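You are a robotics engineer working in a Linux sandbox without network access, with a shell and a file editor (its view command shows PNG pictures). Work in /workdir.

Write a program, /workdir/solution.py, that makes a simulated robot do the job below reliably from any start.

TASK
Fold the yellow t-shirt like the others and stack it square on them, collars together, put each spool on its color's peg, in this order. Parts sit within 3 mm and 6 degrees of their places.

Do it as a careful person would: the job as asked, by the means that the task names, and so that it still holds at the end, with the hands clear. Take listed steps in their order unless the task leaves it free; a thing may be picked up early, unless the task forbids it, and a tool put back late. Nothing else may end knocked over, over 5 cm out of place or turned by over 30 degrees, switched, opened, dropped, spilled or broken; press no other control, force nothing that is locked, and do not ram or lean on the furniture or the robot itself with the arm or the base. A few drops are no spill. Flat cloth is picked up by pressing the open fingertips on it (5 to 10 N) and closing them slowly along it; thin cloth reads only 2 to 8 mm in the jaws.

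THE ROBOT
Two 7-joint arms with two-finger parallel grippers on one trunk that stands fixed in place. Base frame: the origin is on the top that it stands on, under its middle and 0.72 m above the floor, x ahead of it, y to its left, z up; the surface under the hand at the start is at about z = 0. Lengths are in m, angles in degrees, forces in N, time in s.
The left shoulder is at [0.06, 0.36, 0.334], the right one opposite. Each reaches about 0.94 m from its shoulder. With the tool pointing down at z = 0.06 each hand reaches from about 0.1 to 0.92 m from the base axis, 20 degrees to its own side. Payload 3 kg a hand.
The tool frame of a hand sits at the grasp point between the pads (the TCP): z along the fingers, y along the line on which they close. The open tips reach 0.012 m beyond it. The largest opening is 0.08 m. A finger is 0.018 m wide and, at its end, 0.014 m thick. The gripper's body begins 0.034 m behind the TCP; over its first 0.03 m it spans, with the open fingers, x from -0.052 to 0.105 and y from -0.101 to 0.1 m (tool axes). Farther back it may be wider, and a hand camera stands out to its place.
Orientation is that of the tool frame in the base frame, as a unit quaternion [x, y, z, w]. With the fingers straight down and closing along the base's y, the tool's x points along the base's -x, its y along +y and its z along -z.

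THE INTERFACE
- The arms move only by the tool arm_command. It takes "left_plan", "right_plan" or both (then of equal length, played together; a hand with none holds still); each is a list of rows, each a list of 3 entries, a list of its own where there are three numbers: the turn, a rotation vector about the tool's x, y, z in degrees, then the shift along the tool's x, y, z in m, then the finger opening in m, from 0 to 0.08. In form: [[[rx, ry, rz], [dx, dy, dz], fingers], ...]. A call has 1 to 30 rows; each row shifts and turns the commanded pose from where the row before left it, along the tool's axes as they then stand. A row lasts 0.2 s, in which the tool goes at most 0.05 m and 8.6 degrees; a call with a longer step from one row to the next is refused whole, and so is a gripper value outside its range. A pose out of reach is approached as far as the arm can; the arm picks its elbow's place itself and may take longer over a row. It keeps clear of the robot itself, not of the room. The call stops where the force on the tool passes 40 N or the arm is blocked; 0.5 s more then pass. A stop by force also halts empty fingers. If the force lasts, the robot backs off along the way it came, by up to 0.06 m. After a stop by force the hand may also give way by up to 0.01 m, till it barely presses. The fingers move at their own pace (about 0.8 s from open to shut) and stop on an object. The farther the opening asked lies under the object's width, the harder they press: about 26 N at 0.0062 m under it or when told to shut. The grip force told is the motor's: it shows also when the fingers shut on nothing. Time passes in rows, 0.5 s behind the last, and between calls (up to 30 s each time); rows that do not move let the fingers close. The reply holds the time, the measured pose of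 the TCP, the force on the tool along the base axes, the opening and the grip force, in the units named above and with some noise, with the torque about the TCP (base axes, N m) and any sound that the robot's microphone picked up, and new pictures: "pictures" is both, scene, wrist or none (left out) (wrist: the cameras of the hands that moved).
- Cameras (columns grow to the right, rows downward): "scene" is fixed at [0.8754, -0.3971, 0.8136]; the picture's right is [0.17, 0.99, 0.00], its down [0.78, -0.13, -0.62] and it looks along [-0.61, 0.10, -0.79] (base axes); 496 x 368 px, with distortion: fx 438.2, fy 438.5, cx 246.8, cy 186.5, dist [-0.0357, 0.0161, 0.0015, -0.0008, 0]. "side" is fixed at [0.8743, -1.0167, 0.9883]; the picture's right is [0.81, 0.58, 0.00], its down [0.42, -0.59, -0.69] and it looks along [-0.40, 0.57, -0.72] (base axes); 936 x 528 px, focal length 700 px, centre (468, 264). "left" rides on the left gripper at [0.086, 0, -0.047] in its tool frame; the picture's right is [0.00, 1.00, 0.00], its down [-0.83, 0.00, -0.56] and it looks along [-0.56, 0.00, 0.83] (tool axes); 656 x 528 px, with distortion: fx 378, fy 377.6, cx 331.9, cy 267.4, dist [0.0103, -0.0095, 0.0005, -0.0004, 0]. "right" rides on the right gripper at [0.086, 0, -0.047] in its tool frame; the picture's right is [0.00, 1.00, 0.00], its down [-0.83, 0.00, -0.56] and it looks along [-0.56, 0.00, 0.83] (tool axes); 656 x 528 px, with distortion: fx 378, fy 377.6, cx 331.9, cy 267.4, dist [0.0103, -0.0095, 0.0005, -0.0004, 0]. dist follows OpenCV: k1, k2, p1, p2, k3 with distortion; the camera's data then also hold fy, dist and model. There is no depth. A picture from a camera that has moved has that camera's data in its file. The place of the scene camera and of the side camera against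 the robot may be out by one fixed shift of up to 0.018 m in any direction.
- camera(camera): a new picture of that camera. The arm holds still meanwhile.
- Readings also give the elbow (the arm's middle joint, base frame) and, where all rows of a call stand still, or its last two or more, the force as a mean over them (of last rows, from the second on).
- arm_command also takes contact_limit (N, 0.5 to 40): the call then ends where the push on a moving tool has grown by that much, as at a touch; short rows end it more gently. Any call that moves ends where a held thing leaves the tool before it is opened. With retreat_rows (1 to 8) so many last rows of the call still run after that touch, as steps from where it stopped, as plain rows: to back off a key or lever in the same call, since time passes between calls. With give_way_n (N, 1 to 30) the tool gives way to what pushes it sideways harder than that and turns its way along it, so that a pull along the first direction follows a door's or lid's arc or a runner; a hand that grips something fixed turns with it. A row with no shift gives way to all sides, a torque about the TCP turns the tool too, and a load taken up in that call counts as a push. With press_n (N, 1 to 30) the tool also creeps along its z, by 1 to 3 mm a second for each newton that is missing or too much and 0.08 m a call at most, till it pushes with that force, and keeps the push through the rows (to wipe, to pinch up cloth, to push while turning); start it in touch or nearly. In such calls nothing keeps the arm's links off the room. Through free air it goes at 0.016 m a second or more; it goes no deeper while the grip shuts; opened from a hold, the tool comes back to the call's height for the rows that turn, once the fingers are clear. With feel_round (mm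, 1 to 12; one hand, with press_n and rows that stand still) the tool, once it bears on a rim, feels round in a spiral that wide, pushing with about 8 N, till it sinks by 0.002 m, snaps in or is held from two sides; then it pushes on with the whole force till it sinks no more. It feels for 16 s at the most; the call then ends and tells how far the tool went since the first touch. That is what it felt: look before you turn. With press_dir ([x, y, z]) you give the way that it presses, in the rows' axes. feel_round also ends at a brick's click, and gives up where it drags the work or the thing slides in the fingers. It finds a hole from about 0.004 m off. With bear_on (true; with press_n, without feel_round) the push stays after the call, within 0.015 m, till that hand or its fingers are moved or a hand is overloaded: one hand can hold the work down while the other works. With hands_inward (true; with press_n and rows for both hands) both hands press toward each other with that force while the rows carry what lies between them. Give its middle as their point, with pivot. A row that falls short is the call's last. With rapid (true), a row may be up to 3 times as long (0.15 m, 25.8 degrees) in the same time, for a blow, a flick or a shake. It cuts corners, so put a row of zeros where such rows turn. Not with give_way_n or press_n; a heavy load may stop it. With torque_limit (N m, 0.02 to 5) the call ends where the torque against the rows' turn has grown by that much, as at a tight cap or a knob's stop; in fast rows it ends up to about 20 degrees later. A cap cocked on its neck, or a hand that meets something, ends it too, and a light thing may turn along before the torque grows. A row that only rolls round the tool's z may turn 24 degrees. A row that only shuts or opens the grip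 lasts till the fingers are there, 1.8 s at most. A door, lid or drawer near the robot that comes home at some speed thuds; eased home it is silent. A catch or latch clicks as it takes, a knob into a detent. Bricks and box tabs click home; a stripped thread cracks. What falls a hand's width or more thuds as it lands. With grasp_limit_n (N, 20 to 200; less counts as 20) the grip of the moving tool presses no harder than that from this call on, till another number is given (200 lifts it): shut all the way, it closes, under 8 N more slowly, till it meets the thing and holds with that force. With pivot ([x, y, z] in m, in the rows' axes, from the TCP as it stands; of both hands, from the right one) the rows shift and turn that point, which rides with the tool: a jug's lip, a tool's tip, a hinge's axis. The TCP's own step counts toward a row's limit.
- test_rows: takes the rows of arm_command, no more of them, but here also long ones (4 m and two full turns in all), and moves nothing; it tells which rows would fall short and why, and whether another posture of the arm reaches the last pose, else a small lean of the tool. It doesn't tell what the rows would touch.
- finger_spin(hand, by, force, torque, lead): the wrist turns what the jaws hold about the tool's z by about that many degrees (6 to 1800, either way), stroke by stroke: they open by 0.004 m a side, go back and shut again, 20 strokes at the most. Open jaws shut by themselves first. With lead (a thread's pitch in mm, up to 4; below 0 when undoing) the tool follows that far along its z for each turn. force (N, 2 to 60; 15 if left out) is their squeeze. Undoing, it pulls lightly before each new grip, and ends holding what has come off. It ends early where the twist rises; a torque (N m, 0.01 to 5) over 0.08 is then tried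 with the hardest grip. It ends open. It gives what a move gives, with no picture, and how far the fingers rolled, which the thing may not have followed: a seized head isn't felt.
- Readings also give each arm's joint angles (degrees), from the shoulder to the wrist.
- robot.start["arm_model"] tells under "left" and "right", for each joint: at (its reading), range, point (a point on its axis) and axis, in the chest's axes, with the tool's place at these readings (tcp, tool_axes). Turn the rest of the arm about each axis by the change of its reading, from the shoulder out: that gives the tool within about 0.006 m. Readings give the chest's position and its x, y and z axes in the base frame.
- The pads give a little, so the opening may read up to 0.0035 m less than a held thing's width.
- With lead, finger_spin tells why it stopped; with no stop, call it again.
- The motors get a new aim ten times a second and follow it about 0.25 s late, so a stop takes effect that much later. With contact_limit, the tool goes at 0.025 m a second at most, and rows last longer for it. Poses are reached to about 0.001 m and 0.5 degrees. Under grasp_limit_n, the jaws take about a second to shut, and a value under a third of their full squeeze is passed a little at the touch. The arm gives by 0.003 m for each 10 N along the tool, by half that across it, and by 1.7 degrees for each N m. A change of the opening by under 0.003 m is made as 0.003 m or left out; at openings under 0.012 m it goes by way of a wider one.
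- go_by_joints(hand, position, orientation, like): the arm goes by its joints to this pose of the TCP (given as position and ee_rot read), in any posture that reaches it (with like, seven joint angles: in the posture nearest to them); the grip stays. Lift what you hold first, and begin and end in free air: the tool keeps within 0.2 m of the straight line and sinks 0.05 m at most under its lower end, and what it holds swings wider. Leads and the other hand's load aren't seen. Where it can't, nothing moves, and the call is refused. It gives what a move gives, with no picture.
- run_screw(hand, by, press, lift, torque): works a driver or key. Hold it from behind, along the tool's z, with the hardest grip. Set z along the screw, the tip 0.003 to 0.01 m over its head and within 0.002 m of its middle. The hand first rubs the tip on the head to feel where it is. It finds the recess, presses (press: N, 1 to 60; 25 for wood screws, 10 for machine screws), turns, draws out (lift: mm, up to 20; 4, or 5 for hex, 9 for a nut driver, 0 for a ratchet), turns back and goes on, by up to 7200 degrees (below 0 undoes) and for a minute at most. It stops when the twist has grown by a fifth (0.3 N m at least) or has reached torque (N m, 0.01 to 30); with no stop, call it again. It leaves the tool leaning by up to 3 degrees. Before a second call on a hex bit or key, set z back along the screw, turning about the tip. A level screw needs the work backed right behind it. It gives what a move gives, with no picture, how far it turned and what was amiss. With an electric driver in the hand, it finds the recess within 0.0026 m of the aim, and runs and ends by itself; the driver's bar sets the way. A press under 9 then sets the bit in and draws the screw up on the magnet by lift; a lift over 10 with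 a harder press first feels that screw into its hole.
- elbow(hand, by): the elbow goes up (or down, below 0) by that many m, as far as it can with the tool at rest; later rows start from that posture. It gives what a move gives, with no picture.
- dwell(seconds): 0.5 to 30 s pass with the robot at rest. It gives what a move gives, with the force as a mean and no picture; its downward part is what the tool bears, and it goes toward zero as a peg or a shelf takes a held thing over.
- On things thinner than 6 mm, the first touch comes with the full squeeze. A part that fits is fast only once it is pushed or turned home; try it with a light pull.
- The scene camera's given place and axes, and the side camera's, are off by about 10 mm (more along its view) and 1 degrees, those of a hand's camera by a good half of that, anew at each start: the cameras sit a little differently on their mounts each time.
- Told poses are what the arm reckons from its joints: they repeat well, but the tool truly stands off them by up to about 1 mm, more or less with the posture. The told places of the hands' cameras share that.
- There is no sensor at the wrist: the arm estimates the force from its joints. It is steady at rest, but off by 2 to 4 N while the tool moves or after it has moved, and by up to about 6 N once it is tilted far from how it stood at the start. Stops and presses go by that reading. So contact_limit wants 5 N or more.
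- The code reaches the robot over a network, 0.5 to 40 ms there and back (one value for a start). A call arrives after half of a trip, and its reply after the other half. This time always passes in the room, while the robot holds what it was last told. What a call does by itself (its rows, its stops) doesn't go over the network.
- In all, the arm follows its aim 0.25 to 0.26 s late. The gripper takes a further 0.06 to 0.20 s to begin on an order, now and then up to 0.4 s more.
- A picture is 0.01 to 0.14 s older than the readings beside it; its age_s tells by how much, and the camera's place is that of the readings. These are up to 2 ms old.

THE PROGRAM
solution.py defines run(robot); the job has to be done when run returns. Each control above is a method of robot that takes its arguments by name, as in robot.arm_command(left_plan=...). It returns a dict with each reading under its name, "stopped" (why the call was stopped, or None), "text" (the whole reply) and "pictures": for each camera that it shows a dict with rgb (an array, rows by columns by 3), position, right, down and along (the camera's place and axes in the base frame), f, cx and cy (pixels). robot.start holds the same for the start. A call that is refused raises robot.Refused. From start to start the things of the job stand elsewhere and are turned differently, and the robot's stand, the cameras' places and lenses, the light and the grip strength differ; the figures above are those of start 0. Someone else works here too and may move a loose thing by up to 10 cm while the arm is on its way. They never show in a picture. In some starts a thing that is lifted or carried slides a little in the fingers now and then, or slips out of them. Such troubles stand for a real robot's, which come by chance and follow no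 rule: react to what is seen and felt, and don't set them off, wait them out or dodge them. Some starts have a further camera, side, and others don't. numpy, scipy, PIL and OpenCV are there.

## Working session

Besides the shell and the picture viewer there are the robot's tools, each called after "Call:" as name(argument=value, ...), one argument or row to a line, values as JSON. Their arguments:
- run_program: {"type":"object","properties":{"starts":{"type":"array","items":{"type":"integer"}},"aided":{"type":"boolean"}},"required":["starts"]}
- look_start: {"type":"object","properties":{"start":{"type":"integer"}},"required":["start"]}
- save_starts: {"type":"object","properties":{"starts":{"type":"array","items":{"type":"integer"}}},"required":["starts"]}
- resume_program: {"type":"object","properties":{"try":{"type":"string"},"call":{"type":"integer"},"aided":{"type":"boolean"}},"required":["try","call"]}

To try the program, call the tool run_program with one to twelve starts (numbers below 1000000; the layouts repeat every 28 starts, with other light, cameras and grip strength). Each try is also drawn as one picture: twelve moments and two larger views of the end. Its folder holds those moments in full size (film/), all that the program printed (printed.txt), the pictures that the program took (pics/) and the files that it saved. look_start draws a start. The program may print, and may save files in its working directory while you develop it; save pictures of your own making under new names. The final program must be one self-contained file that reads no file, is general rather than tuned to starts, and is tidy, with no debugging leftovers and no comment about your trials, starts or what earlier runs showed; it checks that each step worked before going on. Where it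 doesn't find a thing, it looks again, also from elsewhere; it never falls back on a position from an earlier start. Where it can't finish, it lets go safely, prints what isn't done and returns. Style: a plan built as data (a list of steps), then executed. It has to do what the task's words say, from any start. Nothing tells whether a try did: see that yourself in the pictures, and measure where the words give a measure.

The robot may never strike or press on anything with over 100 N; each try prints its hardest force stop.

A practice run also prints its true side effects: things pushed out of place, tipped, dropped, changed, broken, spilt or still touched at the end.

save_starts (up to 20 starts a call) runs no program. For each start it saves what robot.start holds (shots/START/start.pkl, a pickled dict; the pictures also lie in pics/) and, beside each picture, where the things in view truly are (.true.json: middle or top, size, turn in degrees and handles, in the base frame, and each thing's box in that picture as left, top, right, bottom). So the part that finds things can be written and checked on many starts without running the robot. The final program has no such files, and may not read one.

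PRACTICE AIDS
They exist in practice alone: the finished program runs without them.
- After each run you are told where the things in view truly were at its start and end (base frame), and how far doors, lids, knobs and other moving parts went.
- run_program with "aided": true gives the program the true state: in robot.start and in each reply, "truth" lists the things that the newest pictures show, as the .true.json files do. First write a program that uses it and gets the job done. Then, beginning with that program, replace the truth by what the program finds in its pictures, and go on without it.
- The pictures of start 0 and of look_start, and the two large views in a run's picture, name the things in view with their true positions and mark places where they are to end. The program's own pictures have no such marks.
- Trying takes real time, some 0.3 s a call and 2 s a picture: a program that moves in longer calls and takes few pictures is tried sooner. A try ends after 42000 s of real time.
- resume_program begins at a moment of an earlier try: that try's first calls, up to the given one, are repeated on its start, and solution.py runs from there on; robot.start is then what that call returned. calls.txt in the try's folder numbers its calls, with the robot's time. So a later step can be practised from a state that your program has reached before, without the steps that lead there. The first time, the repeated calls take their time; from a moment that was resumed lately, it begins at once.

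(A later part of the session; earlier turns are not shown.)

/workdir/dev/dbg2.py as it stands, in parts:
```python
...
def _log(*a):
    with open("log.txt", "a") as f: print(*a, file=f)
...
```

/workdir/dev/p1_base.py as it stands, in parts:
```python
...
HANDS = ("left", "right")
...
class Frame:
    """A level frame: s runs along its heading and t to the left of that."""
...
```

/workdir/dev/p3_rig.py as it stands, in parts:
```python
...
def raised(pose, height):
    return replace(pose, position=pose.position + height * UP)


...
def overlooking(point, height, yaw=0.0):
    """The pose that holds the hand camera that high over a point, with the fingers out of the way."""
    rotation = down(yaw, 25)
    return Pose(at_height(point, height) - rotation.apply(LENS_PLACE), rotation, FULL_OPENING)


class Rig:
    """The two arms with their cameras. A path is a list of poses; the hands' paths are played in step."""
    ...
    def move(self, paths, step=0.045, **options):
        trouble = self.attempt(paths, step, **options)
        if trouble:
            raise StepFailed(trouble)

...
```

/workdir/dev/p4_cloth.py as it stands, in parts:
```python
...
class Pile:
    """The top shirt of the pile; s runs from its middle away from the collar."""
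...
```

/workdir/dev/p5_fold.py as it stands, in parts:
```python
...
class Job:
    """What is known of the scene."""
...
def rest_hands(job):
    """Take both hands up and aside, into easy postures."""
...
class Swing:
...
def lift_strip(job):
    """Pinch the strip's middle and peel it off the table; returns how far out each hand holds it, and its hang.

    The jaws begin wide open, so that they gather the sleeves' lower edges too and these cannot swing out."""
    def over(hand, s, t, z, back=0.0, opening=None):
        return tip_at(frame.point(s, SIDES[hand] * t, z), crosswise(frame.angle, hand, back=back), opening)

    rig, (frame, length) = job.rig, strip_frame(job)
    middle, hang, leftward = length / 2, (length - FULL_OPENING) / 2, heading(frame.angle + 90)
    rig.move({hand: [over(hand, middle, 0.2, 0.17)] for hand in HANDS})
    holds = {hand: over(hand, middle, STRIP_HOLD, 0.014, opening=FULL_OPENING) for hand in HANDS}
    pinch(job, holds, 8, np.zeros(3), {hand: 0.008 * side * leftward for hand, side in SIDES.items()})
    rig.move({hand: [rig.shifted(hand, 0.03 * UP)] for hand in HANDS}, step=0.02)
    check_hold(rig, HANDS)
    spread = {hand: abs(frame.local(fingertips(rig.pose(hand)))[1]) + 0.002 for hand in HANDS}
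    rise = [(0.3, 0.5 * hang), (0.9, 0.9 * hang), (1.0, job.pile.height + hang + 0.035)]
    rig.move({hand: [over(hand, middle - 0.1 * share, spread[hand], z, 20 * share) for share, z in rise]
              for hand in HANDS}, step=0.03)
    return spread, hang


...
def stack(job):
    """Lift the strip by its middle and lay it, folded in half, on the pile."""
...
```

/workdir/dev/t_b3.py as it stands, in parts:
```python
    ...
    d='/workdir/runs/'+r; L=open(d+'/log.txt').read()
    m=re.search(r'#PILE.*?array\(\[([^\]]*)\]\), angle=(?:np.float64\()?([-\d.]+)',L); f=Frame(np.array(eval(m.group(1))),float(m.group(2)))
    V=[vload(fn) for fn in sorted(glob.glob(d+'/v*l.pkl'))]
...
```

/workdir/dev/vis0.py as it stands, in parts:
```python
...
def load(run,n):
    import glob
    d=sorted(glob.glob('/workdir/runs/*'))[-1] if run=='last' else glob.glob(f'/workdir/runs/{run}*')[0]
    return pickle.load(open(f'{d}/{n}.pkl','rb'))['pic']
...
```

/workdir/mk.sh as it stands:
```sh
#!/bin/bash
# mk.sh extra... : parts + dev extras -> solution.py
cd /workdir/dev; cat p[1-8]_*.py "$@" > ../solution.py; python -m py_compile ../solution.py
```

```bash
cd /workdir/runs; for d in 028_start*; do echo $d; sed -n '/#STEP lay/,/#STEP have/p' $d/log.txt | grep '^t=' | grep '| l.* r ' | python -c "
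import sys,re
L=[l for l in sys.stdin]
for i,l in enumerate(L):
    m=re.findall(r'([lr]) \[([^\]]*)\].*?q=(\S+)',l)
    if i in (0,2) or i>=len(L)-5 and i<len(L)-2: print('   ',l.split()[0],' '.join('%s(%s) %s'%(h,','.join('%.2f'%float(x) for x in p.split()),q) for h,p,q in m))
"; done; python -c "
import pickle
s=pickle.load(open('/workdir/shots/0/start.pkl','rb'))
for j in s['arm_model']['left']['joints'] if 'joints' in s['arm_model']['left'] else s['arm_model']['left']: print(j)
"
```

```text
028_start56
    t=145.3 l(0.37,0.10,0.18) -76,45,91,162,-55,20,-26 r(0.37,-0.31,0.18) -10,-22,9,167,49,47,-130
    t=148.9 l(0.37,-0.06,0.03) 18,40,19,136,-52,-17,-6 r(0.37,-0.15,0.02) 10,20,22,150,103,19,-162
    t=163.1 l(0.27,-0.06,0.26) -48,52,98,149,-35,31,-6 r(0.27,-0.15,0.26) 8,-40,18,166,51,70,-89
    t=167.2 l(0.32,0.25,0.26) -122,80,110,171,-39,62,-22 r(0.36,0.17,0.26) 21,18,34,112,31,57,-72
    t=170.5 l(0.49,0.32,0.08) -85,54,62,148,-71,18,-31 r(0.52,0.24,0.07) 30,55,24,84,16,34,-82
028_start57
    t=143.8 l(0.37,0.20,0.18) -11,-22,32,165,66,44,-124 r(0.36,-0.21,0.18) 3,-23,18,168,63,39,-120
    t=149.3 l(0.37,0.04,0.02) 163,-44,-126,152,25,-16,-93 r(0.37,-0.05,0.03) 20,26,25,140,113,12,-159
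    t=160.8 l(0.27,0.04,0.27) 84,-35,-41,162,20,37,-54 r(0.27,-0.05,0.27) 18,-31,27,159,61,58,-80
    t=164.4 l(0.34,0.38,0.27) 41,-50,-59,156,-12,78,-80 r(0.33,0.30,0.27) 34,28,34,103,26,36,-40
    t=167.5 l(0.51,0.37,0.08) 100,-44,-118,141,-21,31,-94 r(0.51,0.29,0.08) 39,56,20,83,10,20,-50
028_start58
    t=147.0 l(0.37,0.15,0.18) 26,-15,4,164,62,31,-115 r(0.37,-0.26,0.18) 5,-22,6,169,53,40,-123
    t=150.9 l(0.37,-0.01,0.02) -11,53,61,140,61,-21,-123 r(0.37,-0.10,0.03) 23,22,16,146,108,18,-159
    t=162.2 l(0.27,-0.01,0.26) -5,-31,52,151,70,64,-83 r(0.27,-0.09,0.26) 21,-34,16,164,53,60,-82
    t=166.0 l(0.30,0.28,0.26) -22,-50,18,172,48,78,-92 r(0.34,0.20,0.26) 30,19,27,109,32,57,-71
    t=169.1 l(0.47,0.35,0.07) -25,12,23,151,76,24,-141 r(0.50,0.27,0.07) 36,56,20,80,20,35,-83
028_start59
    t=150.2 l(0.38,0.21,0.18) 20,-19,-2,166,54,35,-118 r(0.36,-0.20,0.18) 14,-21,8,168,60,35,-118
    t=154.4 l(0.37,0.05,0.02) 162,-44,-128,153,18,-16,-88 r(0.37,-0.04,0.03) 28,25,18,139,111,14,-155
    t=165.6 l(0.28,0.05,0.27) 87,-38,-46,163,13,37,-50 r(0.27,-0.04,0.26) 25,-27,20,158,58,54,-78
    t=168.9 l(0.24,0.33,0.26) -13,-48,-12,172,22,89,-86 r(0.27,0.25,0.26) 36,26,29,103,38,62,-58
    t=172.1 l(0.40,0.39,0.08) 7,5,-18,160,73,32,-150 r(0.43,0.31,0.08) 43,53,19,86,21,27,-74
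028_start60
    t=150.4 l(0.38,0.21,0.18) 15,-18,3,165,54,38,-120 r(0.36,-0.20,0.18) 7,-21,16,168,63,37,-119
    t=154.6 l(0.37,0.05,0.02) 162,-44,-126,152,26,-15,-95 r(0.37,-0.04,0.02) 24,26,22,139,113,12,-158
    t=168.3 l(0.28,0.05,0.26) 85,-36,-44,162,17,38,-54 r(0.27,-0.04,0.26) 21,-28,25,158,60,55,-79
    t=171.8 l(0.28,0.33,0.26) -52,-64,32,173,54,98,-104 r(0.33,0.25,0.26) 32,29,32,96,24,61,-68
    t=175.0 l(0.43,0.42,0.08) -108,-53,100,155,102,76,-145 r(0.48,0.34,0.08) 40,61,24,78,10,16,-88
028_start64
    t=144.5 l(0.38,0.19,0.18) 22,-17,-0,164,55,35,-118 r(0.36,-0.22,0.18) 26,-23,-8,170,53,32,-114
    t=149.5 l(0.37,0.03,0.02) 164,-47,-122,148,46,-16,-112 r(0.37,-0.06,0.02) 45,23,0,142,112,21,-152
    t=186.6 l(0.28,0.03,0.26) 83,-30,-38,160,26,38,-59 r(0.27,-0.05,0.26) 88,-42,-48,166,7,33,-42
    t=190.4 l(0.35,0.31,0.26) 42,-46,-52,161,-1,65,-72 r(0.36,0.23,0.26) 83,22,-30,107,56,57,-69
    t=193.5 l(0.52,0.33,0.08) 112,-36,-122,145,-0,19,-97 r(0.53,0.25,0.08) 69,56,-25,81,69,43,-91
028_start66
    t=151.4 l(0.37,0.20,0.18) 19,-19,2,166,55,35,-118 r(0.36,-0.21,0.18) -3,-23,25,168,66,41,-121
    t=155.7 l(0.37,0.04,0.02) 163,-44,-127,152,22,-16,-91 r(0.37,-0.05,0.02) 16,28,30,139,114,9,-161
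    t=170.9 l(0.27,0.04,0.26) 85,-34,-42,162,21,38,-55 r(0.27,-0.04,0.26) 11,-32,34,159,64,60,-82
    t=174.6 l(0.23,0.36,0.26) -41,-54,14,172,30,94,-119 r(0.25,0.27,0.26) 27,24,45,114,26,34,-45
    t=177.7 l(0.41,0.39,0.08) -52,8,40,158,56,30,-146 r(0.42,0.30,0.07) 38,52,26,94,7,16,-54
028_start73
    t=146.8 l(0.37,0.20,0.18) 14,-19,6,166,58,37,-120 r(0.36,-0.21,0.18) 42,-24,-24,170,44,27,-108
    t=151.4 l(0.37,0.04,0.02) 161,-48,-121,150,43,-18,-110 r(0.37,-0.05,0.02) 65,24,-18,142,112,27,-147
    t=161.7 l(0.27,0.04,0.26) 82,-33,-38,162,24,37,-57 r(0.27,-0.04,0.26) 59,-28,-12,161,43,43,-68
    t=166.6 l(0.28,0.44,0.26) 12,-34,-36,156,-8,89,-122 r(0.24,0.37,0.26) 82,27,-6,102,37,20,-12
    t=170.1 l(0.44,0.36,0.08) 43,20,-50,145,51,55,-166 r(0.40,0.29,0.08) 72,46,-6,102,36,3,-29
028_start74
    t=143.2 l(0.38,0.11,0.18) 3,-13,35,159,71,32,-116 r(0.37,-0.30,0.18) -0,-23,-0,169,46,44,-126
    t=146.6 l(0.37,-0.05,0.03) 2,47,52,137,47,-15,-102 r(0.37,-0.14,0.02) 19,20,14,150,106,21,-161
    t=157.3 l(0.27,-0.05,0.26) -6,-23,58,145,69,58,-79 r(0.27,-0.14,0.26) 16,-40,12,167,49,65,-85
    t=162.1 l(0.31,0.34,0.26) -24,-30,15,156,21,87,-127 r(0.27,0.26,0.27) 36,16,36,122,31,16,-23
    t=165.5 l(0.47,0.28,0.08) -20,16,23,144,38,38,-142 r(0.44,0.20,0.08) 42,40,15,117,15,-4,-32
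028_start77
    t=151.5 l(0.37,0.11,0.18) 24,-11,13,159,66,29,-113 r(0.37,-0.30,0.18) -1,-23,1,169,47,44,-127
    t=155.0 l(0.37,-0.05,0.03) 2,47,52,137,48,-15,-104 r(0.37,-0.15,0.02) 20,20,13,150,106,22,-161
    t=166.9 l(0.27,-0.05,0.27) -4,-23,56,145,68,57,-78 r(0.28,-0.14,0.27) 16,-40,12,167,48,66,-84
    t=170.2 l(0.22,0.23,0.26) -10,-48,16,171,40,96,-94 r(0.25,0.15,0.27) 30,2,30,132,60,50,-62
    t=173.3 l(0.37,0.31,0.08) -36,2,43,165,95,24,-151 r(0.41,0.23,0.08) 36,42,23,105,31,23,-90
028_start78
    t=188.4 l(0.36,0.20,0.18) -3,-23,27,168,67,41,-121 r(0.37,-0.21,0.18) 0,-21,20,167,61,40,-122
    t=192.9 l(0.36,0.04,0.02) 161,-50,-120,150,44,-21,-110 r(0.36,-0.05,0.02) 16,27,29,140,110,11,-159
    t=209.2 l(0.27,0.04,0.26) 82,-33,-36,162,25,36,-55 r(0.27,-0.05,0.26) 13,-32,30,159,61,61,-82
    t=212.9 l(0.25,0.39,0.26) -20,-45,-11,168,14,85,-110 r(0.25,0.31,0.26) 34,28,40,106,23,34,-40
    t=216.0 l(0.42,0.41,0.08) -2,10,-13,153,57,39,-151 r(0.43,0.33,0.07) 42,56,23,86,6,19,-50
028_start81
    t=149.2 l(0.37,0.10,0.18) 2,-14,36,159,71,34,-115 r(0.36,-0.31,0.18) -1,-25,0,171,46,44,-126
    t=152.6 l(0.37,-0.06,0.02) -2,55,60,131,72,-22,-132 r(0.36,-0.15,0.03) 21,19,12,151,107,22,-162
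    t=168.9 l(0.27,-0.06,0.26) 13,-15,41,146,62,50,-76 r(0.27,-0.14,0.26) 18,-41,11,168,49,64,-84
    t=172.6 l(0.26,0.30,0.26) -8,-44,2,168,24,85,-110 r(0.25,0.22,0.26) 33,10,39,128,45,24,-43
    t=176.5 l(0.43,0.27,0.08) 2,10,4,152,58,35,-146 r(0.42,0.19,0.08) 36,39,24,118,29,-1,-58
at
range
point
axis
slides
tcp
tool_axes
```

```bash
cd /workdir/runs; for s in 57 60; do echo == $s; sed -n '/#STEP lay/,/#STEP have/p' 028_start$s/log.txt | grep -E '^t=|^#' | cut -c1-300 | tail -n 14; done; python -c "
import pickle
s=pickle.load(open('/workdir/shots/0/start.pkl','rb'))
print(s['arm_model']['left']['range'])
"; grep -h '#PILE' 028_start*/log.txt | sed 's/np.float64//g' | cut -c24-170 | awk 'NR%4==2'
```

```text
== 57
t=149.3 v24 {} None | l [0.3668 0.0435 0.0245] F=[ 0.4 -1.4 -0.2] gap=0.0797 g=0 q=163,-44,-126,152,25,-16,-93 r [ 0.3654 -0.0495  0.025 ] F=[-4.1 -1.3 -1.4] gap=0.0800 g=0 q=20,26,25,140,113,12,-159
t=150.8 v24 {'press_n': 7.0} None | l [0.3666 0.0409 0.0197] F=[1.9 0.  7.1] gap=0.0797 g=0 q=164,-45,-127,152,25,-17,-93 r [ 0.3659 -0.0464  0.0198] F=[-2.5 -4.   4.2] gap=0.0800 g=0 q=21,27,24,139,113,12,-160
t=152.3 v24 {'press_n': 7.0} None | l [0.3668 0.0401 0.0196] F=[ 1.6 -0.3  7.8] gap=0.0797 g=0 q=164,-45,-127,152,25,-17,-93 r [ 0.3659 -0.0454  0.0196] F=[-2.4 -4.4  5. ] gap=0.0800 g=0 q=21,27,25,139,113,12,-159
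t=156.1 v24 {'press_n': 7.0} stopped in row 5 (left hand): the held thing left the tool; the commanded pose is now the  | l [0.3664 0.0386 0.0199] F=[ 0.5 -1.   3.8] gap=0.0122 g=1 q=164,-46,-126,151,27,-17,-95 r [ 0.3662 -0.0446  0.0203] F=[-2.4 -0.3  0.4] gap=0.0115 g=8 q=21,27,24,139,113,12,-159
t=157.6 v24 {} None | l [0.366  0.0384 0.0225] F=[-0.7 -1.6  1.1] gap=0.0083 g=15 q=164,-45,-126,152,27,-17,-95 r [ 0.366  -0.0441  0.0224] F=[-2.3 -0.9 -2. ] gap=0.0096 g=21 q=21,27,25,139,113,12,-158
t=158.5 v24 {} None | l [0.3663 0.0388 0.0524] F=[ 1.  -0.7  0.1] gap=0.0083 g=15 q=161,-39,-121,154,28,-13,-92 r [ 0.366  -0.0445  0.0521] F=[-2.2  0.1 -2.6] gap=0.0093 g=21 q=19,21,28,143,105,12,-149
t=160.8 v24 {} None | l [0.2714 0.0431 0.2655] F=[ 1.8 -2.3  0.2] gap=0.0080 g=14 q=84,-35,-41,162,20,37,-54 r [ 0.2681 -0.0451  0.2657] F=[-0.9  0.9 -2.2] gap=0.0093 g=21 q=18,-31,27,159,61,58,-80
#CAN True
t=164.4 v24 {} None | l [0.3356 0.3815 0.2656] F=[ 1.1 -2.6 -0.3] gap=0.0080 g=15 q=41,-50,-59,156,-12,78,-80 r [0.332  0.2958 0.2656] F=[-2.5 -0.3 -1. ] gap=0.0093 g=21 q=34,28,34,103,26,36,-40
t=167.5 v24 {} None | l [0.5132 0.3748 0.0762] F=[-0.8 -1.8  1.9] gap=0.0080 g=15 q=100,-44,-118,141,-21,31,-94 r [0.5102 0.2894 0.0766] F=[-3.3 -0.7 -0.5] gap=0.0090 g=21 q=39,56,20,83,10,20,-50
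t=170.6 v24 {} None | l [0.5798 0.3744 0.1568] F=[-0.8 -1.   0.1] gap=0.0301 g=0 q=100,-42,-109,130,-15,43,-92 r [0.5767 0.286  0.1568] F=[-1.4 -1.1 -2.6] gap=0.0301 g=0 q=36,55,19,72,8,33,-50
t=172.6 v24 {} None | l [0.5178 0.4911 0.2329] F=[-1.6 -2.6 -1.2] gap=0.0301 g=0 q=54,-12,-70,139,-16,46,-49 r [0.5066 0.1717 0.2321] F=[ 0.1  0.3 -1.2] gap=0.0301 g=0 q=51,31,-2,90,1,59,4
#PILE Pile(frame=Frame(origin=array([0.45217897, 0.33422793, 0.        ]), angle=np.float64(-2.0)), length=np.float64(0.21564632707855622), width=np.float64(0.17823105183442844), height=np.float64(0.036000000000000004))
#STEP have the shirt square on the pile
== 60
t=157.7 v24 {'press_n': 7.0} None | l [0.373  0.0472 0.0196] F=[1.4 1.7 5.3] gap=0.0796 g=0 q=163,-45,-127,151,26,-16,-95 r [ 0.3699 -0.0387  0.0206] F=[ 0.1 -3.8  4.7] gap=0.0801 g=0 q=24,27,22,138,113,12,-158
t=159.2 v24 {'press_n': 7.0} None | l [0.3733 0.047  0.0191] F=[0.8 1.8 9.4] gap=0.0796 g=0 q=163,-45,-127,151,26,-16,-95 r [ 0.3701 -0.0382  0.02  ] F=[ 0.3 -4.5  6.8] gap=0.0801 g=0 q=24,27,22,138,113,12,-157
t=163.5 v24 {'press_n': 7.0} stopped in row 5 (right hand): the held thing left the tool; the commanded pose is now the | l [0.3737 0.0467 0.0197] F=[ 0.8 -0.2  5.2] gap=0.0122 g=3 q=163,-45,-127,151,25,-16,-95 r [ 0.3703 -0.0372  0.0205] F=[-1.1 -2.4  3.8] gap=0.0127 g=3 q=24,27,22,138,114,12,-158
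t=165.0 v24 {} None | l [0.3737 0.0466 0.0223] F=[-0.3  0.2  2.7] gap=0.0083 g=16 q=163,-45,-126,152,26,-15,-95 r [ 0.3698 -0.0373  0.0223] F=[ 0.8 -1.2  1.1] gap=0.0088 g=27 q=24,27,22,138,113,12,-157
t=166.0 v24 {} None | l [0.3729 0.0466 0.052 ] F=[0.4 0.1 0.8] gap=0.0083 g=16 q=159,-39,-122,154,27,-12,-92 r [ 0.3701 -0.0377  0.0529] F=[ 0.  -0.2 -1.4] gap=0.0088 g=26 q=22,21,25,142,105,12,-147
t=168.3 v24 {} None | l [0.2766 0.0528 0.2639] F=[ 1.  -0.7  1.6] gap=0.0083 g=16 q=85,-36,-44,162,17,38,-54 r [ 0.2722 -0.0368  0.264 ] F=[ 0.9 -0.4 -1.7] gap=0.0086 g=26 q=21,-28,25,158,60,55,-79
#CAN False
#CAN True
t=171.8 v24 {} None | l [0.2816 0.3252 0.262 ] F=[ 0.7 -0.8  1.9] gap=0.0081 g=16 q=-52,-64,32,173,54,98,-104 r [0.3284 0.25   0.264 ] F=[ 0.  -2.1 -1. ] gap=0.0086 g=25 q=32,29,32,96,24,61,-68
t=175.0 v24 {} None | l [0.4344 0.4171 0.0774] F=[ 0.7 -0.6  1.4] gap=0.0081 g=16 q=-108,-53,100,155,102,76,-145 r [0.4753 0.3394 0.0754] F=[-0.8 -1.8  2.6] gap=0.0083 g=24 q=40,61,24,78,10,16,-88
t=178.1 v24 {} None | l [0.4903 0.4504 0.1562] F=[ 0.2 -0.7  2.6] gap=0.0299 g=0 q=-111,-53,89,146,89,82,-137 r [0.5326 0.3741 0.1562] F=[-0.1 -2.  -0.8] gap=0.0304 g=0 q=44,66,21,54,7,34,-84
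t=180.9 v24 {} None | l [0.3769 0.5173 0.2324] F=[-0.1 -0.4 -0.2] gap=0.0299 g=0 q=-92,-59,67,156,56,70,-114 r [0.5403 0.2435 0.2321] F=[ 1.3 -0.2  0.2] gap=0.0304 g=0 q=57,50,-10,59,8,72,4
#PILE Pile(frame=Frame(origin=array([0.40777005, 0.34937377, 0.        ]), angle=np.float64(31.0)), length=np.float64(0.21835725204389636), width=np.float64(0.18125606828815283), height=np.float64(0.036000000000000004))
#STEP have the shirt square on the pile
[[-164.0, 164.0], [-99.0, 99.0], [-164.0, 164.0], [6.0, 174.0], [-164.0, 164.0], [-33.0, 179.0], [-209.0, 119.0]]
origin=array([0.45032018, 0.25769974, 0.        ]), angle=(22.5)), length=(0.21898197950207932), width=(0.1811685767659194), height=(0.034))
origin=array([0.45217897, 0.33422793, 0.        ]), angle=(-2.0)), length=(0.21564632707855622), width=(0.17823105183442844), height=(0.03600000000
origin=array([0.43199591, 0.28440381, 0.        ]), angle=(23.5)), length=(0.21866281382116132), width=(0.18090184205122695), height=(0.034))
origin=array([0.36053283, 0.33080741, 0.        ]), angle=(19.5)), length=(0.21802303610957185), width=(0.1806323156646974), height=(0.036000000000
origin=array([0.40777005, 0.34937377, 0.        ]), angle=(31.0)), length=(0.21835725204389636), width=(0.18125606828815283), height=(0.03600000000
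origin=array([0.47084243, 0.28375602, 0.        ]), angle=(7.0)), length=(0.21842797800389968), width=(0.1805391216597156), height=(0.0360000000000
origin=array([0.3587521 , 0.33435232, 0.        ]), angle=(8.0)), length=(0.2186940137289059), width=(0.18067842053788824), height=(0.034))
origin=array([0.3637967 , 0.35050575, 0.        ]), angle=(-27.0)), length=(0.21672259941437216), width=(0.17928767125628003), height=(0.0360000000
origin=array([0.40048298, 0.25816802, 0.        ]), angle=(-21.0)), length=(0.21700611042536982), width=(0.17948489478975466), height=(0.0360000000
origin=array([0.33543703, 0.24286409, 0.        ]), angle=(24.0)), length=(0.21498649420278199), width=(0.17868041284043296), height=(0.03600000000
origin=array([0.37123318, 0.36261883, 0.        ]), angle=(5.5)), length=(0.21901613018618546), width=(0.1820027514693182), height=(0.034))
origin=array([0.37223123, 0.24168286, 0.        ]), angle=(-10.0)), length=(0.21839899591675271), width=(0.18050282112748217), height=(0.0360000000
```

View /workdir/runs/028_start57/film.png

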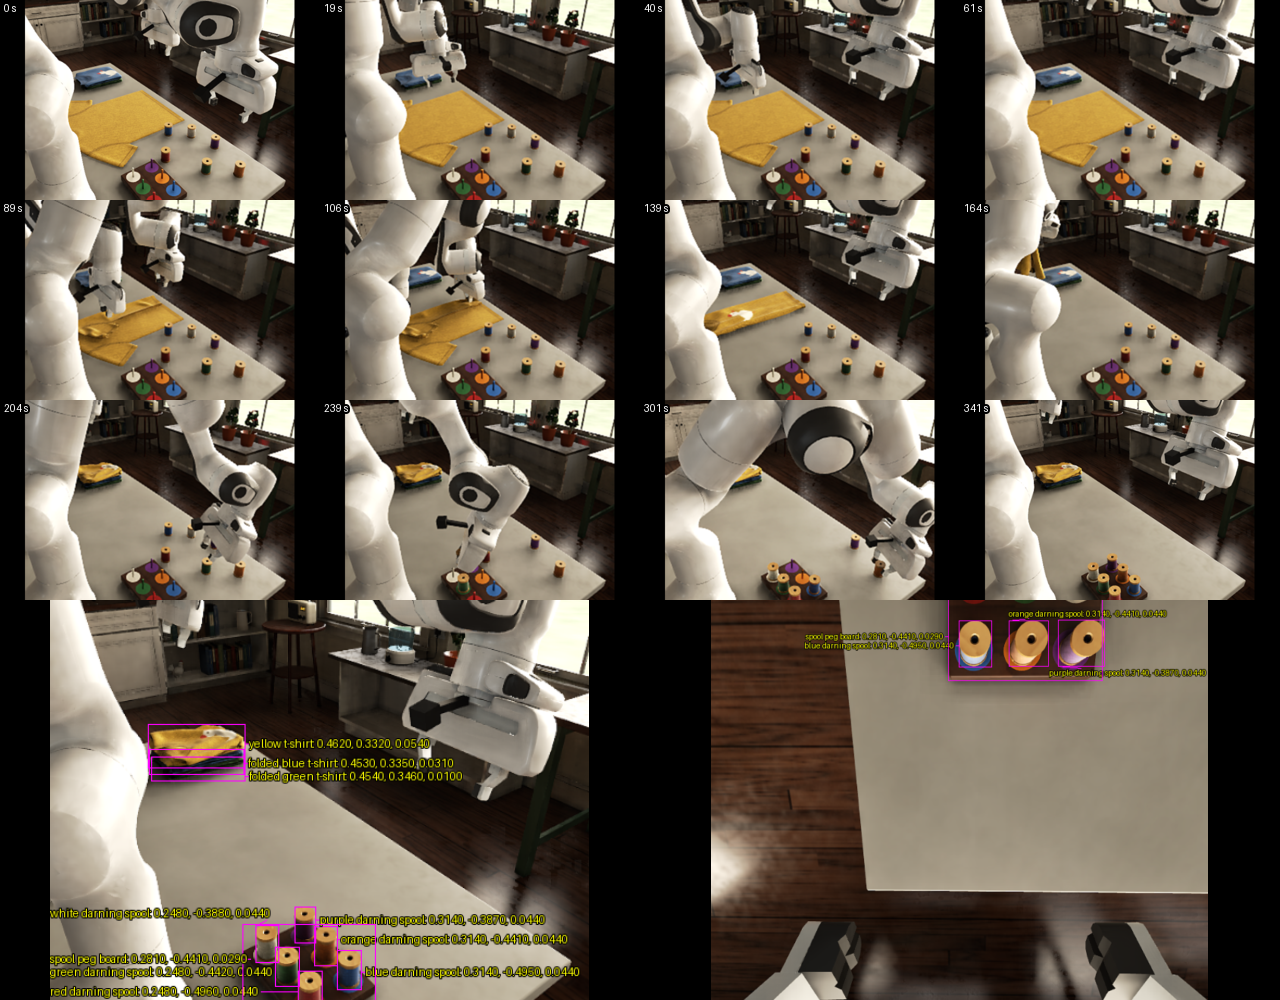

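```bash
cd /workdir/dev; cat e17.py; cat ids.py; for s in 73 78; do grep -n -B3 -A12 -E 'force|N;' ../runs/028_start$s/log.txt | grep -E '^[0-9]+[-:](t=|#|stopped)' | cut -c1-260 | head -0; done; cat ../runs/028_start78/printed.txt ../runs/028_start73/printed.txt; grep -n -E '^stopped' ../runs/028_start*/log.txt | grep -v 'held thing left' | cut -c1-260
```

```text
def run(robot):
    job = Job(Rig(robot)); rig = job.rig
    yc = [t for t in robot.start["truth"] if "yellow" in t["name"]][0]["centre"][1]
    piles = ([(.359,.331,109),(.406,.348,121),(.338,.342,85),(.369,.363,95),(.444,.344,78),(.33,.36,70),(.33,.35,120)] if yc > -.1 else
             [(.334,.218,88),(.399,.258,66),(.334,.243,113),(.357,.238,77),(.33,.26,65),(.33,.2,120)])
    job.middle = np.array([0.365, yc, 0])
    frame = Frame(np.array([0.142, yc + 0.055, 0]), 0.0)
    globals()["strip_frame"] = lambda job: (frame, 0.446)
    globals()["check_hold"] = lambda *a: None
    def pinch(job, holds, *a):
        rig.move({hand: [raised(hold, 0.07)] for hand, hold in holds.items()})
        rig.move({hand: [raised(hold, 0.012)] for hand, hold in holds.items()})
    globals()["pinch"] = pinch
    globals()["is_strip"] = lambda job: True
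    for x, y, a in piles:
        job.pile = Pile(Frame(np.array([x, y, 0]), a - 90), 0.218, 0.179, 0.036 + 0.01)
        _log("#PILE", x, y, a)
        rest_hands(job); rig.move({"left": [overlooking(job.middle, 0.53)]})
        try: stack(job)
        except Exception as e: print(x, y, a, "FAILED", e)
IDS = {0: [0.8754, -0.3971, 0.8136], 1: [1.2608, -0.1727, 0.9162], 2: [0.1766, -0.7699, 0.8107], 3: [0.9098, 0.1975, 0.5828], 4: [-0.1072, -0.7034, 0.6886], 5: [0.954, -0.5144, 0.6561], 6: [0.8395, -0.5632, 0.7182], 7: [1.0747, -0.5999, 0.9582], 8: [0.8104, -0.684, 0.687], 9: [0.8312, -0.6467, 0.7023], 10: [0.2524, -0.9256, 0.6238], 11: [0.6897, -0.6378, 0.8031], 12: [1.0555, -0.6178, 1.0279], 13: [-0.084, -0.6499, 0.8184], 14: [0.7542, -0.5781, 0.743], 15: [0.0676, -0.8642, 0.6389], 16: [0.3832, -0.9518, 0.8393], 17: [0.9836, -0.5067, 0.604], 18: [1.1012, -0.4706, 1.0684], 19: [0.7389, -1.1026, 0.9277], 20: [0.8604, -0.6408, 0.6847], 21: [1.0546, -0.3006, 0.6598], 22: [0.2824, 0.4397, 0.6527], 23: [0.8307, 0.1729, 0.5786], 24: [-0.0625, -0.8072, 0.5665], 25: [0.4055, 0.3877, 0.5868], 26: [0.2081, -1.153, 0.8645], 27: [0.9394, 0.076, 0.5936], 28: [0.947, -0.4392, 0.7646], 29: [0.9221, -0.7283, 1.0857], 30: [0.164, -0.8271, 0.7525], 31: [0.705, -0.6531, 0.7813]}
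def start_id(robot):
    p = robot.start["pictures"]["scene"]["position"]
    return min(IDS, key=lambda s: np.linalg.norm(np.array(IDS[s]) - p))
fold the shirt's left side in, attempt 1: stopped in row 2 (left hand): the force on the tool passed its limit at 48 N (the readings are from after the stop); the commanded pose is now the measured one
put the green spool on its peg, attempt 1: stopped in row 3 (right hand): the held thing left the tool; the commanded pose is now the measured one
../runs/028_start64/log.txt:230:stopped in row 10 (right hand): it sank and bears again, or is held from two sides; the commanded pose is now the measured one
../runs/028_start73/log.txt:124:stopped in row 10 (right hand): the force on the tool passed its limit at 41 N (the readings are from after the stop); the commanded pose is now the measured one
../runs/028_start78/log.txt:60:stopped in row 2 (left hand): the force on the tool passed its limit at 48 N (the readings are from after the stop); the commanded pose is now the measured one
../runs/028_start81/log.txt:177:stopped in row 10 (right hand): it sank and bears again, or is held from two sides; the commanded pose is now the measured one
```

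```bash
cd /workdir/runs; sed -n 95,128p 028_start73/log.txt | cut -c1-280; echo; sed -n 30,64p 028_start78/log.txt | cut -c1-280
```

```text
t=212.1 v30 {} None | r [ 0.3851 -0.56    0.113 ] F=[ 0.8 -3.3  1.8] gap=0.0301 g=36 q=28,21,-56,138,14,61,-21
t=215.0 v30 {} None | r [ 0.2706 -0.3985  0.1123] F=[ 0.6 -2.   0.7] gap=0.0301 g=38 q=33,-19,-55,170,-11,52,23
t=217.4 v31 {} None | r [ 0.2468 -0.3852  0.1036] F=[-1.4 -4.5  1.6] gap=0.0301 g=37 q=38,-25,-64,174,-21,51,30
t=218.8 v31 {'contact_limit': 6} stopped in row 1 (right hand): the force on the tool changed by as much as was asked; the  | r [ 0.2465 -0.3854  0.092 ] F=[-1.8 -3.2  1.9] gap=0.0301 g=37 q=42,-21,-67,174,-19,47,28
t=224.4 v31 {'press_n': 8, 'feel_round': 2, 'press_dir': [-0.5, -1.3877787807814457e-17, 0.8660254037844388]} stopped in row 10 (right hand): the force on the tool passed its limit at 41 N (the readin | r [ 0.2434 -0.3841  0.0586] F=[ 1.3 -2.8 -1.4] gap=0.0300 g=37 q=66,-7,-84,17
clock: 224.4
left_position: [0.4499, 0.38, 0.3196]
left_ee_rot: [0.0, 0.985, -0.002, -0.174]
left_ft_force: [-2.6, 0.1, -0.7]
left_mean force: [-2.07, -0.22, -0.28]
left_ft_torque: [0.07, -0.33, 0.03]
left_finger_gap: 0.0799
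left_grip_force: 0.1
left_joint angles: [3.3, -14.1, -5.6, 133.4, -1.9, 80.7, -1.3]
left_elbow: [0.063, 0.3679, 0.6611]
right_position: [0.2434, -0.3841, 0.0586]
right_ee_rot: [0.257, 0.931, 0.067, -0.251]
right_ft_force: [1.3, -2.8, -1.4]
right_mean force: [-0.97, -3.04, 3.7]
right_ft_torque: [0.11, 0.17, -0.35]
right_finger_gap: 0.03
right_grip_force: 37.3
right_joint angles: [65.5, -7.3, -83.7, 173.8, -0.4, 36.4, 14.9]
right_elbow: [0.1222, -0.4221, 0.649]
right joints allow a turn about the tool's z of: [110.0, -80.0]
the right tool went since the first touch: [-0.0032, 0.0011, -0.0004]
chest position: [0.0001, -0.0002, 0.3342]
chest axes: [[1.0, 0.0, 0.0], [0.0, 1.0, 0.0], [0.0, 0.0, 1.0]]
stops so far: 1, the hardest at 41 N
stopped in row 10 (right hand): the force on the tool passed its limit at 41 N (the readings are from after the stop); the commanded pose is now the measured one
t=226.5 v31 {} None | r [ 0.2437 -0.3848  0.1187] F=[ 1.4 -3.6 -0.1] gap=0.0400 g=0 q=37,-34,-66,174,-28,58,37
#STEP put the green spool on its peg
t=229.5 v32 {} None | r [ 0.4821 -0.4545  0.0844] F=[-0.4 -3.8  0.4] gap=0.0430 g=0 q=110,-38,-124,126,-29,67,29
t=231.3 v33 {} None | r [ 0.4813 -0.4543  0.0854] F=[-0.1 -3.9  1.6] gap=0.0430 g=0 q=110,-38,-124,126,-29,67,28

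t=67.8 v15 {} None | r [ 0.4698 -0.5004  0.3001] F=[-0.3 -0.4  0.4] gap=0.0800 g=0 q=-28,-6,11,128,-5,77,-15
t=69.2 v15 {} None | l [ 0.4213 -0.0553  0.4509] F=[-0.4  2.  -0.9] gap=0.0800 g=0 q=31,11,12,87,15,102,45
t=74.2 v16 {} None | l [0.274  0.1846 0.0877] F=[0.2 2.1 0. ] gap=0.0420 g=0 q=29,-6,11,171,20,25,20 r [0.5631 0.1059 0.0904] F=[ 0.6 -0.5 -0.1] gap=0.0420 g=0 q=23,45,24,94,-23,47,56
t=75.3 v16 {} None | l [0.2733 0.1854 0.0187] F=[ 0.5  2.5 -0.7] gap=0.0420 g=0 q=28,13,14,167,31,10,10 r [0.5648 0.1037 0.0191] F=[-0.6  0.9 -1.4] gap=0.0420 g=0 q=24,53,22,91,-26,42,57
t=76.9 v16 {'press_n': 7.0} None | l [0.272  0.1856 0.0163] F=[0.3 1.7 0.3] gap=0.0420 g=0 q=27,14,15,167,33,9,9 r [0.5651 0.1041 0.0141] F=[-1.1  0.4  5.7] gap=0.0420 g=0 q=24,53,21,90,-26,41,57
t=77.8 v16 {'press_n': 7.0} stopped in row 2 (left hand): the force on the tool passed its limit at 48 N (the readings | l [0.2733 0.1849 0.0151] F=[0.  2.1 3.4] gap=0.0420 g=0 q=26,15,16,167,34,9,8 r [0.5651 0.1041 0.0146] F=[-0.4  0.3  0.2] gap=0.0420 g=0 q=24,53,21,90,-26,42,5
clock: 77.8
left_position: [0.2733, 0.1849, 0.0151]
left_ee_rot: [0.001, 0.994, -0.01, -0.104]
left_ft_force: [0.0, 2.1, 3.4]
left_mean force: [-0.62, 2.72, 15.01]
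left_ft_torque: [-0.3, 0.09, 0.13]
left_finger_gap: 0.042
left_grip_force: 0.0
left_joint angles: [25.8, 14.6, 15.9, 166.9, 33.6, 8.7, 7.9]
left_elbow: [0.191, 0.272, 0.6199]
right_position: [0.5651, 0.1041, 0.0146]
right_ee_rot: [-0.002, 1.0, -0.003, 0.001]
right_ft_force: [-0.4, 0.3, 0.2]
right_mean force: [-1.54, -0.51, 6.94]
right_ft_torque: [0.05, 0.04, -0.05]
right_finger_gap: 0.042
right_grip_force: 0.1
right_joint angles: [24.2, 53.3, 21.2, 90.3, -26.4, 41.6, 57.5]
right_elbow: [0.3209, -0.2101, 0.461]
left joints allow a turn about the tool's z of: [290.0, -130.0]
right joints allow a turn about the tool's z of: [100.0, -280.0]
chest position: [-0.0, -0.0001, 0.334]
chest axes: [[1.0, 0.0, 0.0], [0.0, 1.0, 0.0001], [0.0, -0.0001, 1.0]]
stops so far: 1, the hardest at 48 N
stopped in row 2 (left hand): the force on the tool passed its limit at 48 N (the readings are from after the stop); the commanded pose is now the measured one
t=78.9 v16 {} None | l [0.2733 0.1849 0.0151] F=[0.5 1.9 2.8] gap=0.0420 g=0 q=26,15,16,167,33,9,8 r [0.5651 0.1041 0.0146] F=[-0.2  0.3  0.5] gap=0.0420 g=0 q=24,53,21,90,-26,42,57
t=80.5 v16 {} None | l [0.2724 0.1851 0.1997] F=[ 0.2  1.3 -0.6] gap=0.0420 g=0 q=27,-33,10,170,17,53,24 r [0.5652 0.1037 0.1999] F=[-3.1  0.1 -1.1] gap=0.0420 g=0 q=20,35,27,93,-18,57,53
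t=84.2 v16 {} None | r [ 0.4698 -0.4995  0.2992] F=[ 0.2 -1.5  0. ] gap=0.0800 g=0 q=-34,-6,17,128,-4,77,-16
t=87.1 v16 {} None | l [0.4499 0.3799 0.32  ] F=[-0.5  0.8 -1. ] gap=0.0800 g=0 q=-5,-14,2,133,-0,81,-2
```

```bash
cd /workdir/dev; cp -r /workdir/dev/p[1-8]_*.py old/ 2>/dev/null; mkdir -p old/r028; mv old/p[1-8]_*.py old/r028/; python - <<'E'
s=open('p5_fold.py').read()
s=s.replace("    rig.move({hand: [over(hand, middle, 0.2, 0.17)] for hand in HANDS})\n","    rig.move({hand: [over(hand, middle + AHEAD[0], AHEAD[1], AHEAD[2])] for hand in HANDS})\n")
open('p5_fold.py','w').write(s)
E
cat > e19.py <<'E'

def run(robot):
    job = Job(Rig(robot)); rig = job.rig
    yc = [t for t in robot.start["truth"] if "yellow" in t["name"]][0]["centre"][1]
    piles = ([(.359,.331,109),(.406,.348,121),(.338,.342,85),(.453,.335,88)] if yc > -.08 else [(.431,.284,113),(.47,.285,96),(.35,.29,75),(.34,.28,110)] if yc > -.13 else
             [(.334,.218,88),(.399,.258,66),(.334,.243,113),(.449,.257,111)])
    job.middle = np.array([0.365, yc, 0])
    frame = Frame(np.array([0.142, yc + 0.05, 0]), 0.0)
    globals()["strip_frame"] = lambda job: (frame, 0.446)
    globals()["check_hold"] = lambda *a: None
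    def pinch(job, holds, *a):
        rig.move({hand: [raised(hold, 0.07)] for hand, hold in holds.items()})
        rig.move({hand: [raised(hold, 0.003)] for hand, hold in holds.items()})
    globals()["pinch"] = pinch
    globals()["is_strip"] = lambda job: True
    n = 0
    for ahead in [(0.15, 0.13, 0.17), (0.2, 0.15, 0.12)]:
      for x, y, a in piles:
        globals()["AHEAD"] = ahead
        job.pile = Pile(Frame(np.array([x, y, 0]), a - 90), 0.218, 0.179, 0.036 + 0.01)
        _log("#PILE", x, y, a, ahead)
        rest_hands(job); rig.move({"left": [overlooking(job.middle, 0.53)]})
        try: stack(job)
        except Exception as e: print(x, y, a, "FAILED", e)
E
cd ..; ./mk.sh dbg2.py e19.py
```

```text
(no output)
```

Call:
run_program(
  starts=[11,2,13],
  aided=true,
)

```text
start 11: the program ran to its end; ended at 301 s after 154 calls; force stops 0; side effects: none; picture: runs/029_start11/film.png
truly, at the start (base frame, m): yellow t-shirt middle [0.356, -0.055, 0.002], its own corners (two of the hem, then the upper outer ends) [[0.587, 0.112, 0.002], [0.588, -0.221, 0.002], [0.241, -0.307, 0.003], [0.241, 0.197, 0.003]], the middle of its top edge [0.153, -0.055, 0.002], 100% lying open; red darning spool middle [0.533, -0.512, 0.022], turned 157.0 degrees; green darning spool middle [0.453, -0.437, 0.022], turned -174.0 degrees; white darning spool middle [0.396, -0.436, 0.022], turned -58.0 degrees; blue darning spool middle [0.542, -0.345, 0.022], turned -69.0 degrees; orange darning spool middle [0.506, -0.435, 0.022], turned 170.0 degrees; purple darning spool middle [0.348, -0.568, 0.022], turned 56.0 degrees; spool peg board middle [0.28, -0.44, 0.029], turned 90.0 degrees
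truly, at the end (base frame, m): yellow t-shirt middle [0.356, -0.055, 0.002], its own corners (two of the hem, then the upper outer ends) [[0.587, 0.112, 0.002], [0.588, -0.221, 0.002], [0.241, -0.307, 0.003], [0.241, 0.197, 0.003]], the middle of its top edge [0.153, -0.055, 0.002], 100% lying open; red darning spool middle [0.533, -0.512, 0.022], turned 157.0 degrees; green darning spool middle [0.453, -0.437, 0.022], turned -174.0 degrees; white darning spool middle [0.396, -0.436, 0.022], turned -58.0 degrees; blue darning spool middle [0.542, -0.345, 0.022], turned -69.0 degrees; orange darning spool middle [0.506, -0.435, 0.022], turned 170.0 degrees; purple darning spool middle [0.348, -0.568, 0.022], turned 56.0 degrees; folded blue t-shirt middle [0.338, 0.342, 0.031], turned 85.0 degrees; folded green t-shirt middle [0.34, 0.355, 0.01], turned 82.0 degrees

start 2: the program ran to its end; ended at 280 s after 144 calls; force stops 0; side effects: none; picture: runs/029_start2/film.png
truly, at the start (base frame, m): yellow t-shirt middle [0.356, -0.105, 0.002], its own corners (two of the hem, then the upper outer ends) [[0.587, 0.062, 0.002], [0.588, -0.271, 0.002], [0.241, -0.357, 0.003], [0.241, 0.147, 0.003]], the middle of its top edge [0.153, -0.105, 0.002], 100% lying open; red darning spool middle [0.378, -0.332, 0.022], turned 78.0 degrees; green darning spool middle [0.38, -0.545, 0.022], turned -74.0 degrees; white darning spool middle [0.469, -0.354, 0.022], turned 131.0 degrees; blue darning spool middle [0.448, -0.455, 0.022], turned 10.0 degrees; orange darning spool middle [0.409, -0.394, 0.022], turned -118.0 degrees; purple darning spool middle [0.421, -0.599, 0.022], turned -20.0 degrees; spool peg board middle [0.28, -0.49, 0.029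], turned 90.0 degrees; folded blue t-shirt middle [0.431, 0.284, 0.031], turned 113.0 degrees
truly, at the end (base frame, m): yellow t-shirt middle [0.356, -0.105, 0.002], its own corners (two of the hem, then the upper outer ends) [[0.587, 0.062, 0.002], [0.588, -0.271, 0.002], [0.241, -0.357, 0.003], [0.241, 0.147, 0.003]], the middle of its top edge [0.153, -0.105, 0.002], 100% lying open; red darning spool middle [0.378, -0.332, 0.022], turned 78.0 degrees; green darning spool middle [0.38, -0.545, 0.022], turned -74.0 degrees; white darning spool middle [0.469, -0.354, 0.022], turned 131.0 degrees; blue darning spool middle [0.448, -0.455, 0.022], turned 10.0 degrees; orange darning spool middle [0.409, -0.394, 0.022], turned -118.0 degrees; purple darning spool middle [0.421, -0.599, 0.022], turned -20.0 degrees; folded blue t-shirt middle [0.431, 0.284, 0.031], turned 113.0 degrees; folded green t-shirt middle [0.429, 0.292, 0.01], turned 110.0 degrees

start 13: the program ran to its end; ended at 292 s after 152 calls; force stops 0; side effects: none; picture: runs/029_start13/film.png
truly, at the start (base frame, m): yellow t-shirt middle [0.356, -0.155, 0.002], its own corners (two of the hem, then the upper outer ends) [[0.587, 0.012, 0.002], [0.588, -0.321, 0.002], [0.241, -0.407, 0.003], [0.241, 0.097, 0.003]], the middle of its top edge [0.153, -0.155, 0.002], 100% lying open; red darning spool middle [0.498, -0.409, 0.022], turned 47.0 degrees; green darning spool middle [0.382, -0.528, 0.022], turned 101.0 degrees; white darning spool middle [0.49, -0.603, 0.022], turned -109.0 degrees; blue darning spool middle [0.436, -0.626, 0.022], turned 173.0 degrees; orange darning spool middle [0.563, -0.408, 0.022], turned -101.0 degrees; purple darning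 spool middle [0.361, -0.408, 0.022], turned 109.0 degrees; spool peg board middle [0.28, -0.54, 0.029], turned 90.0 degrees
truly, at the end (base frame, m): yellow t-shirt middle [0.356, -0.155, 0.002], its own corners (two of the hem, then the upper outer ends) [[0.587, 0.012, 0.002], [0.588, -0.321, 0.002], [0.241, -0.407, 0.003], [0.241, 0.097, 0.003]], the middle of its top edge [0.153, -0.155, 0.002], 100% lying open; red darning spool middle [0.498, -0.409, 0.022], turned 47.0 degrees; green darning spool middle [0.382, -0.528, 0.022], turned 101.0 degrees; white darning spool middle [0.49, -0.603, 0.022], turned -109.0 degrees; blue darning spool middle [0.436, -0.626, 0.022], turned 173.0 degrees; orange darning spool middle [0.563, -0.408, 0.022], turned -101.0 degrees; purple darning spool middle [0.361, -0.408, 0.022], turned 109.0 degrees; folded blue t-shirt middle [0.334, 0.218, 0.031], turned 88.0 degrees; folded green t-shirt middle [0.336, 0.229, 0.01], turned 85.0 degrees
```

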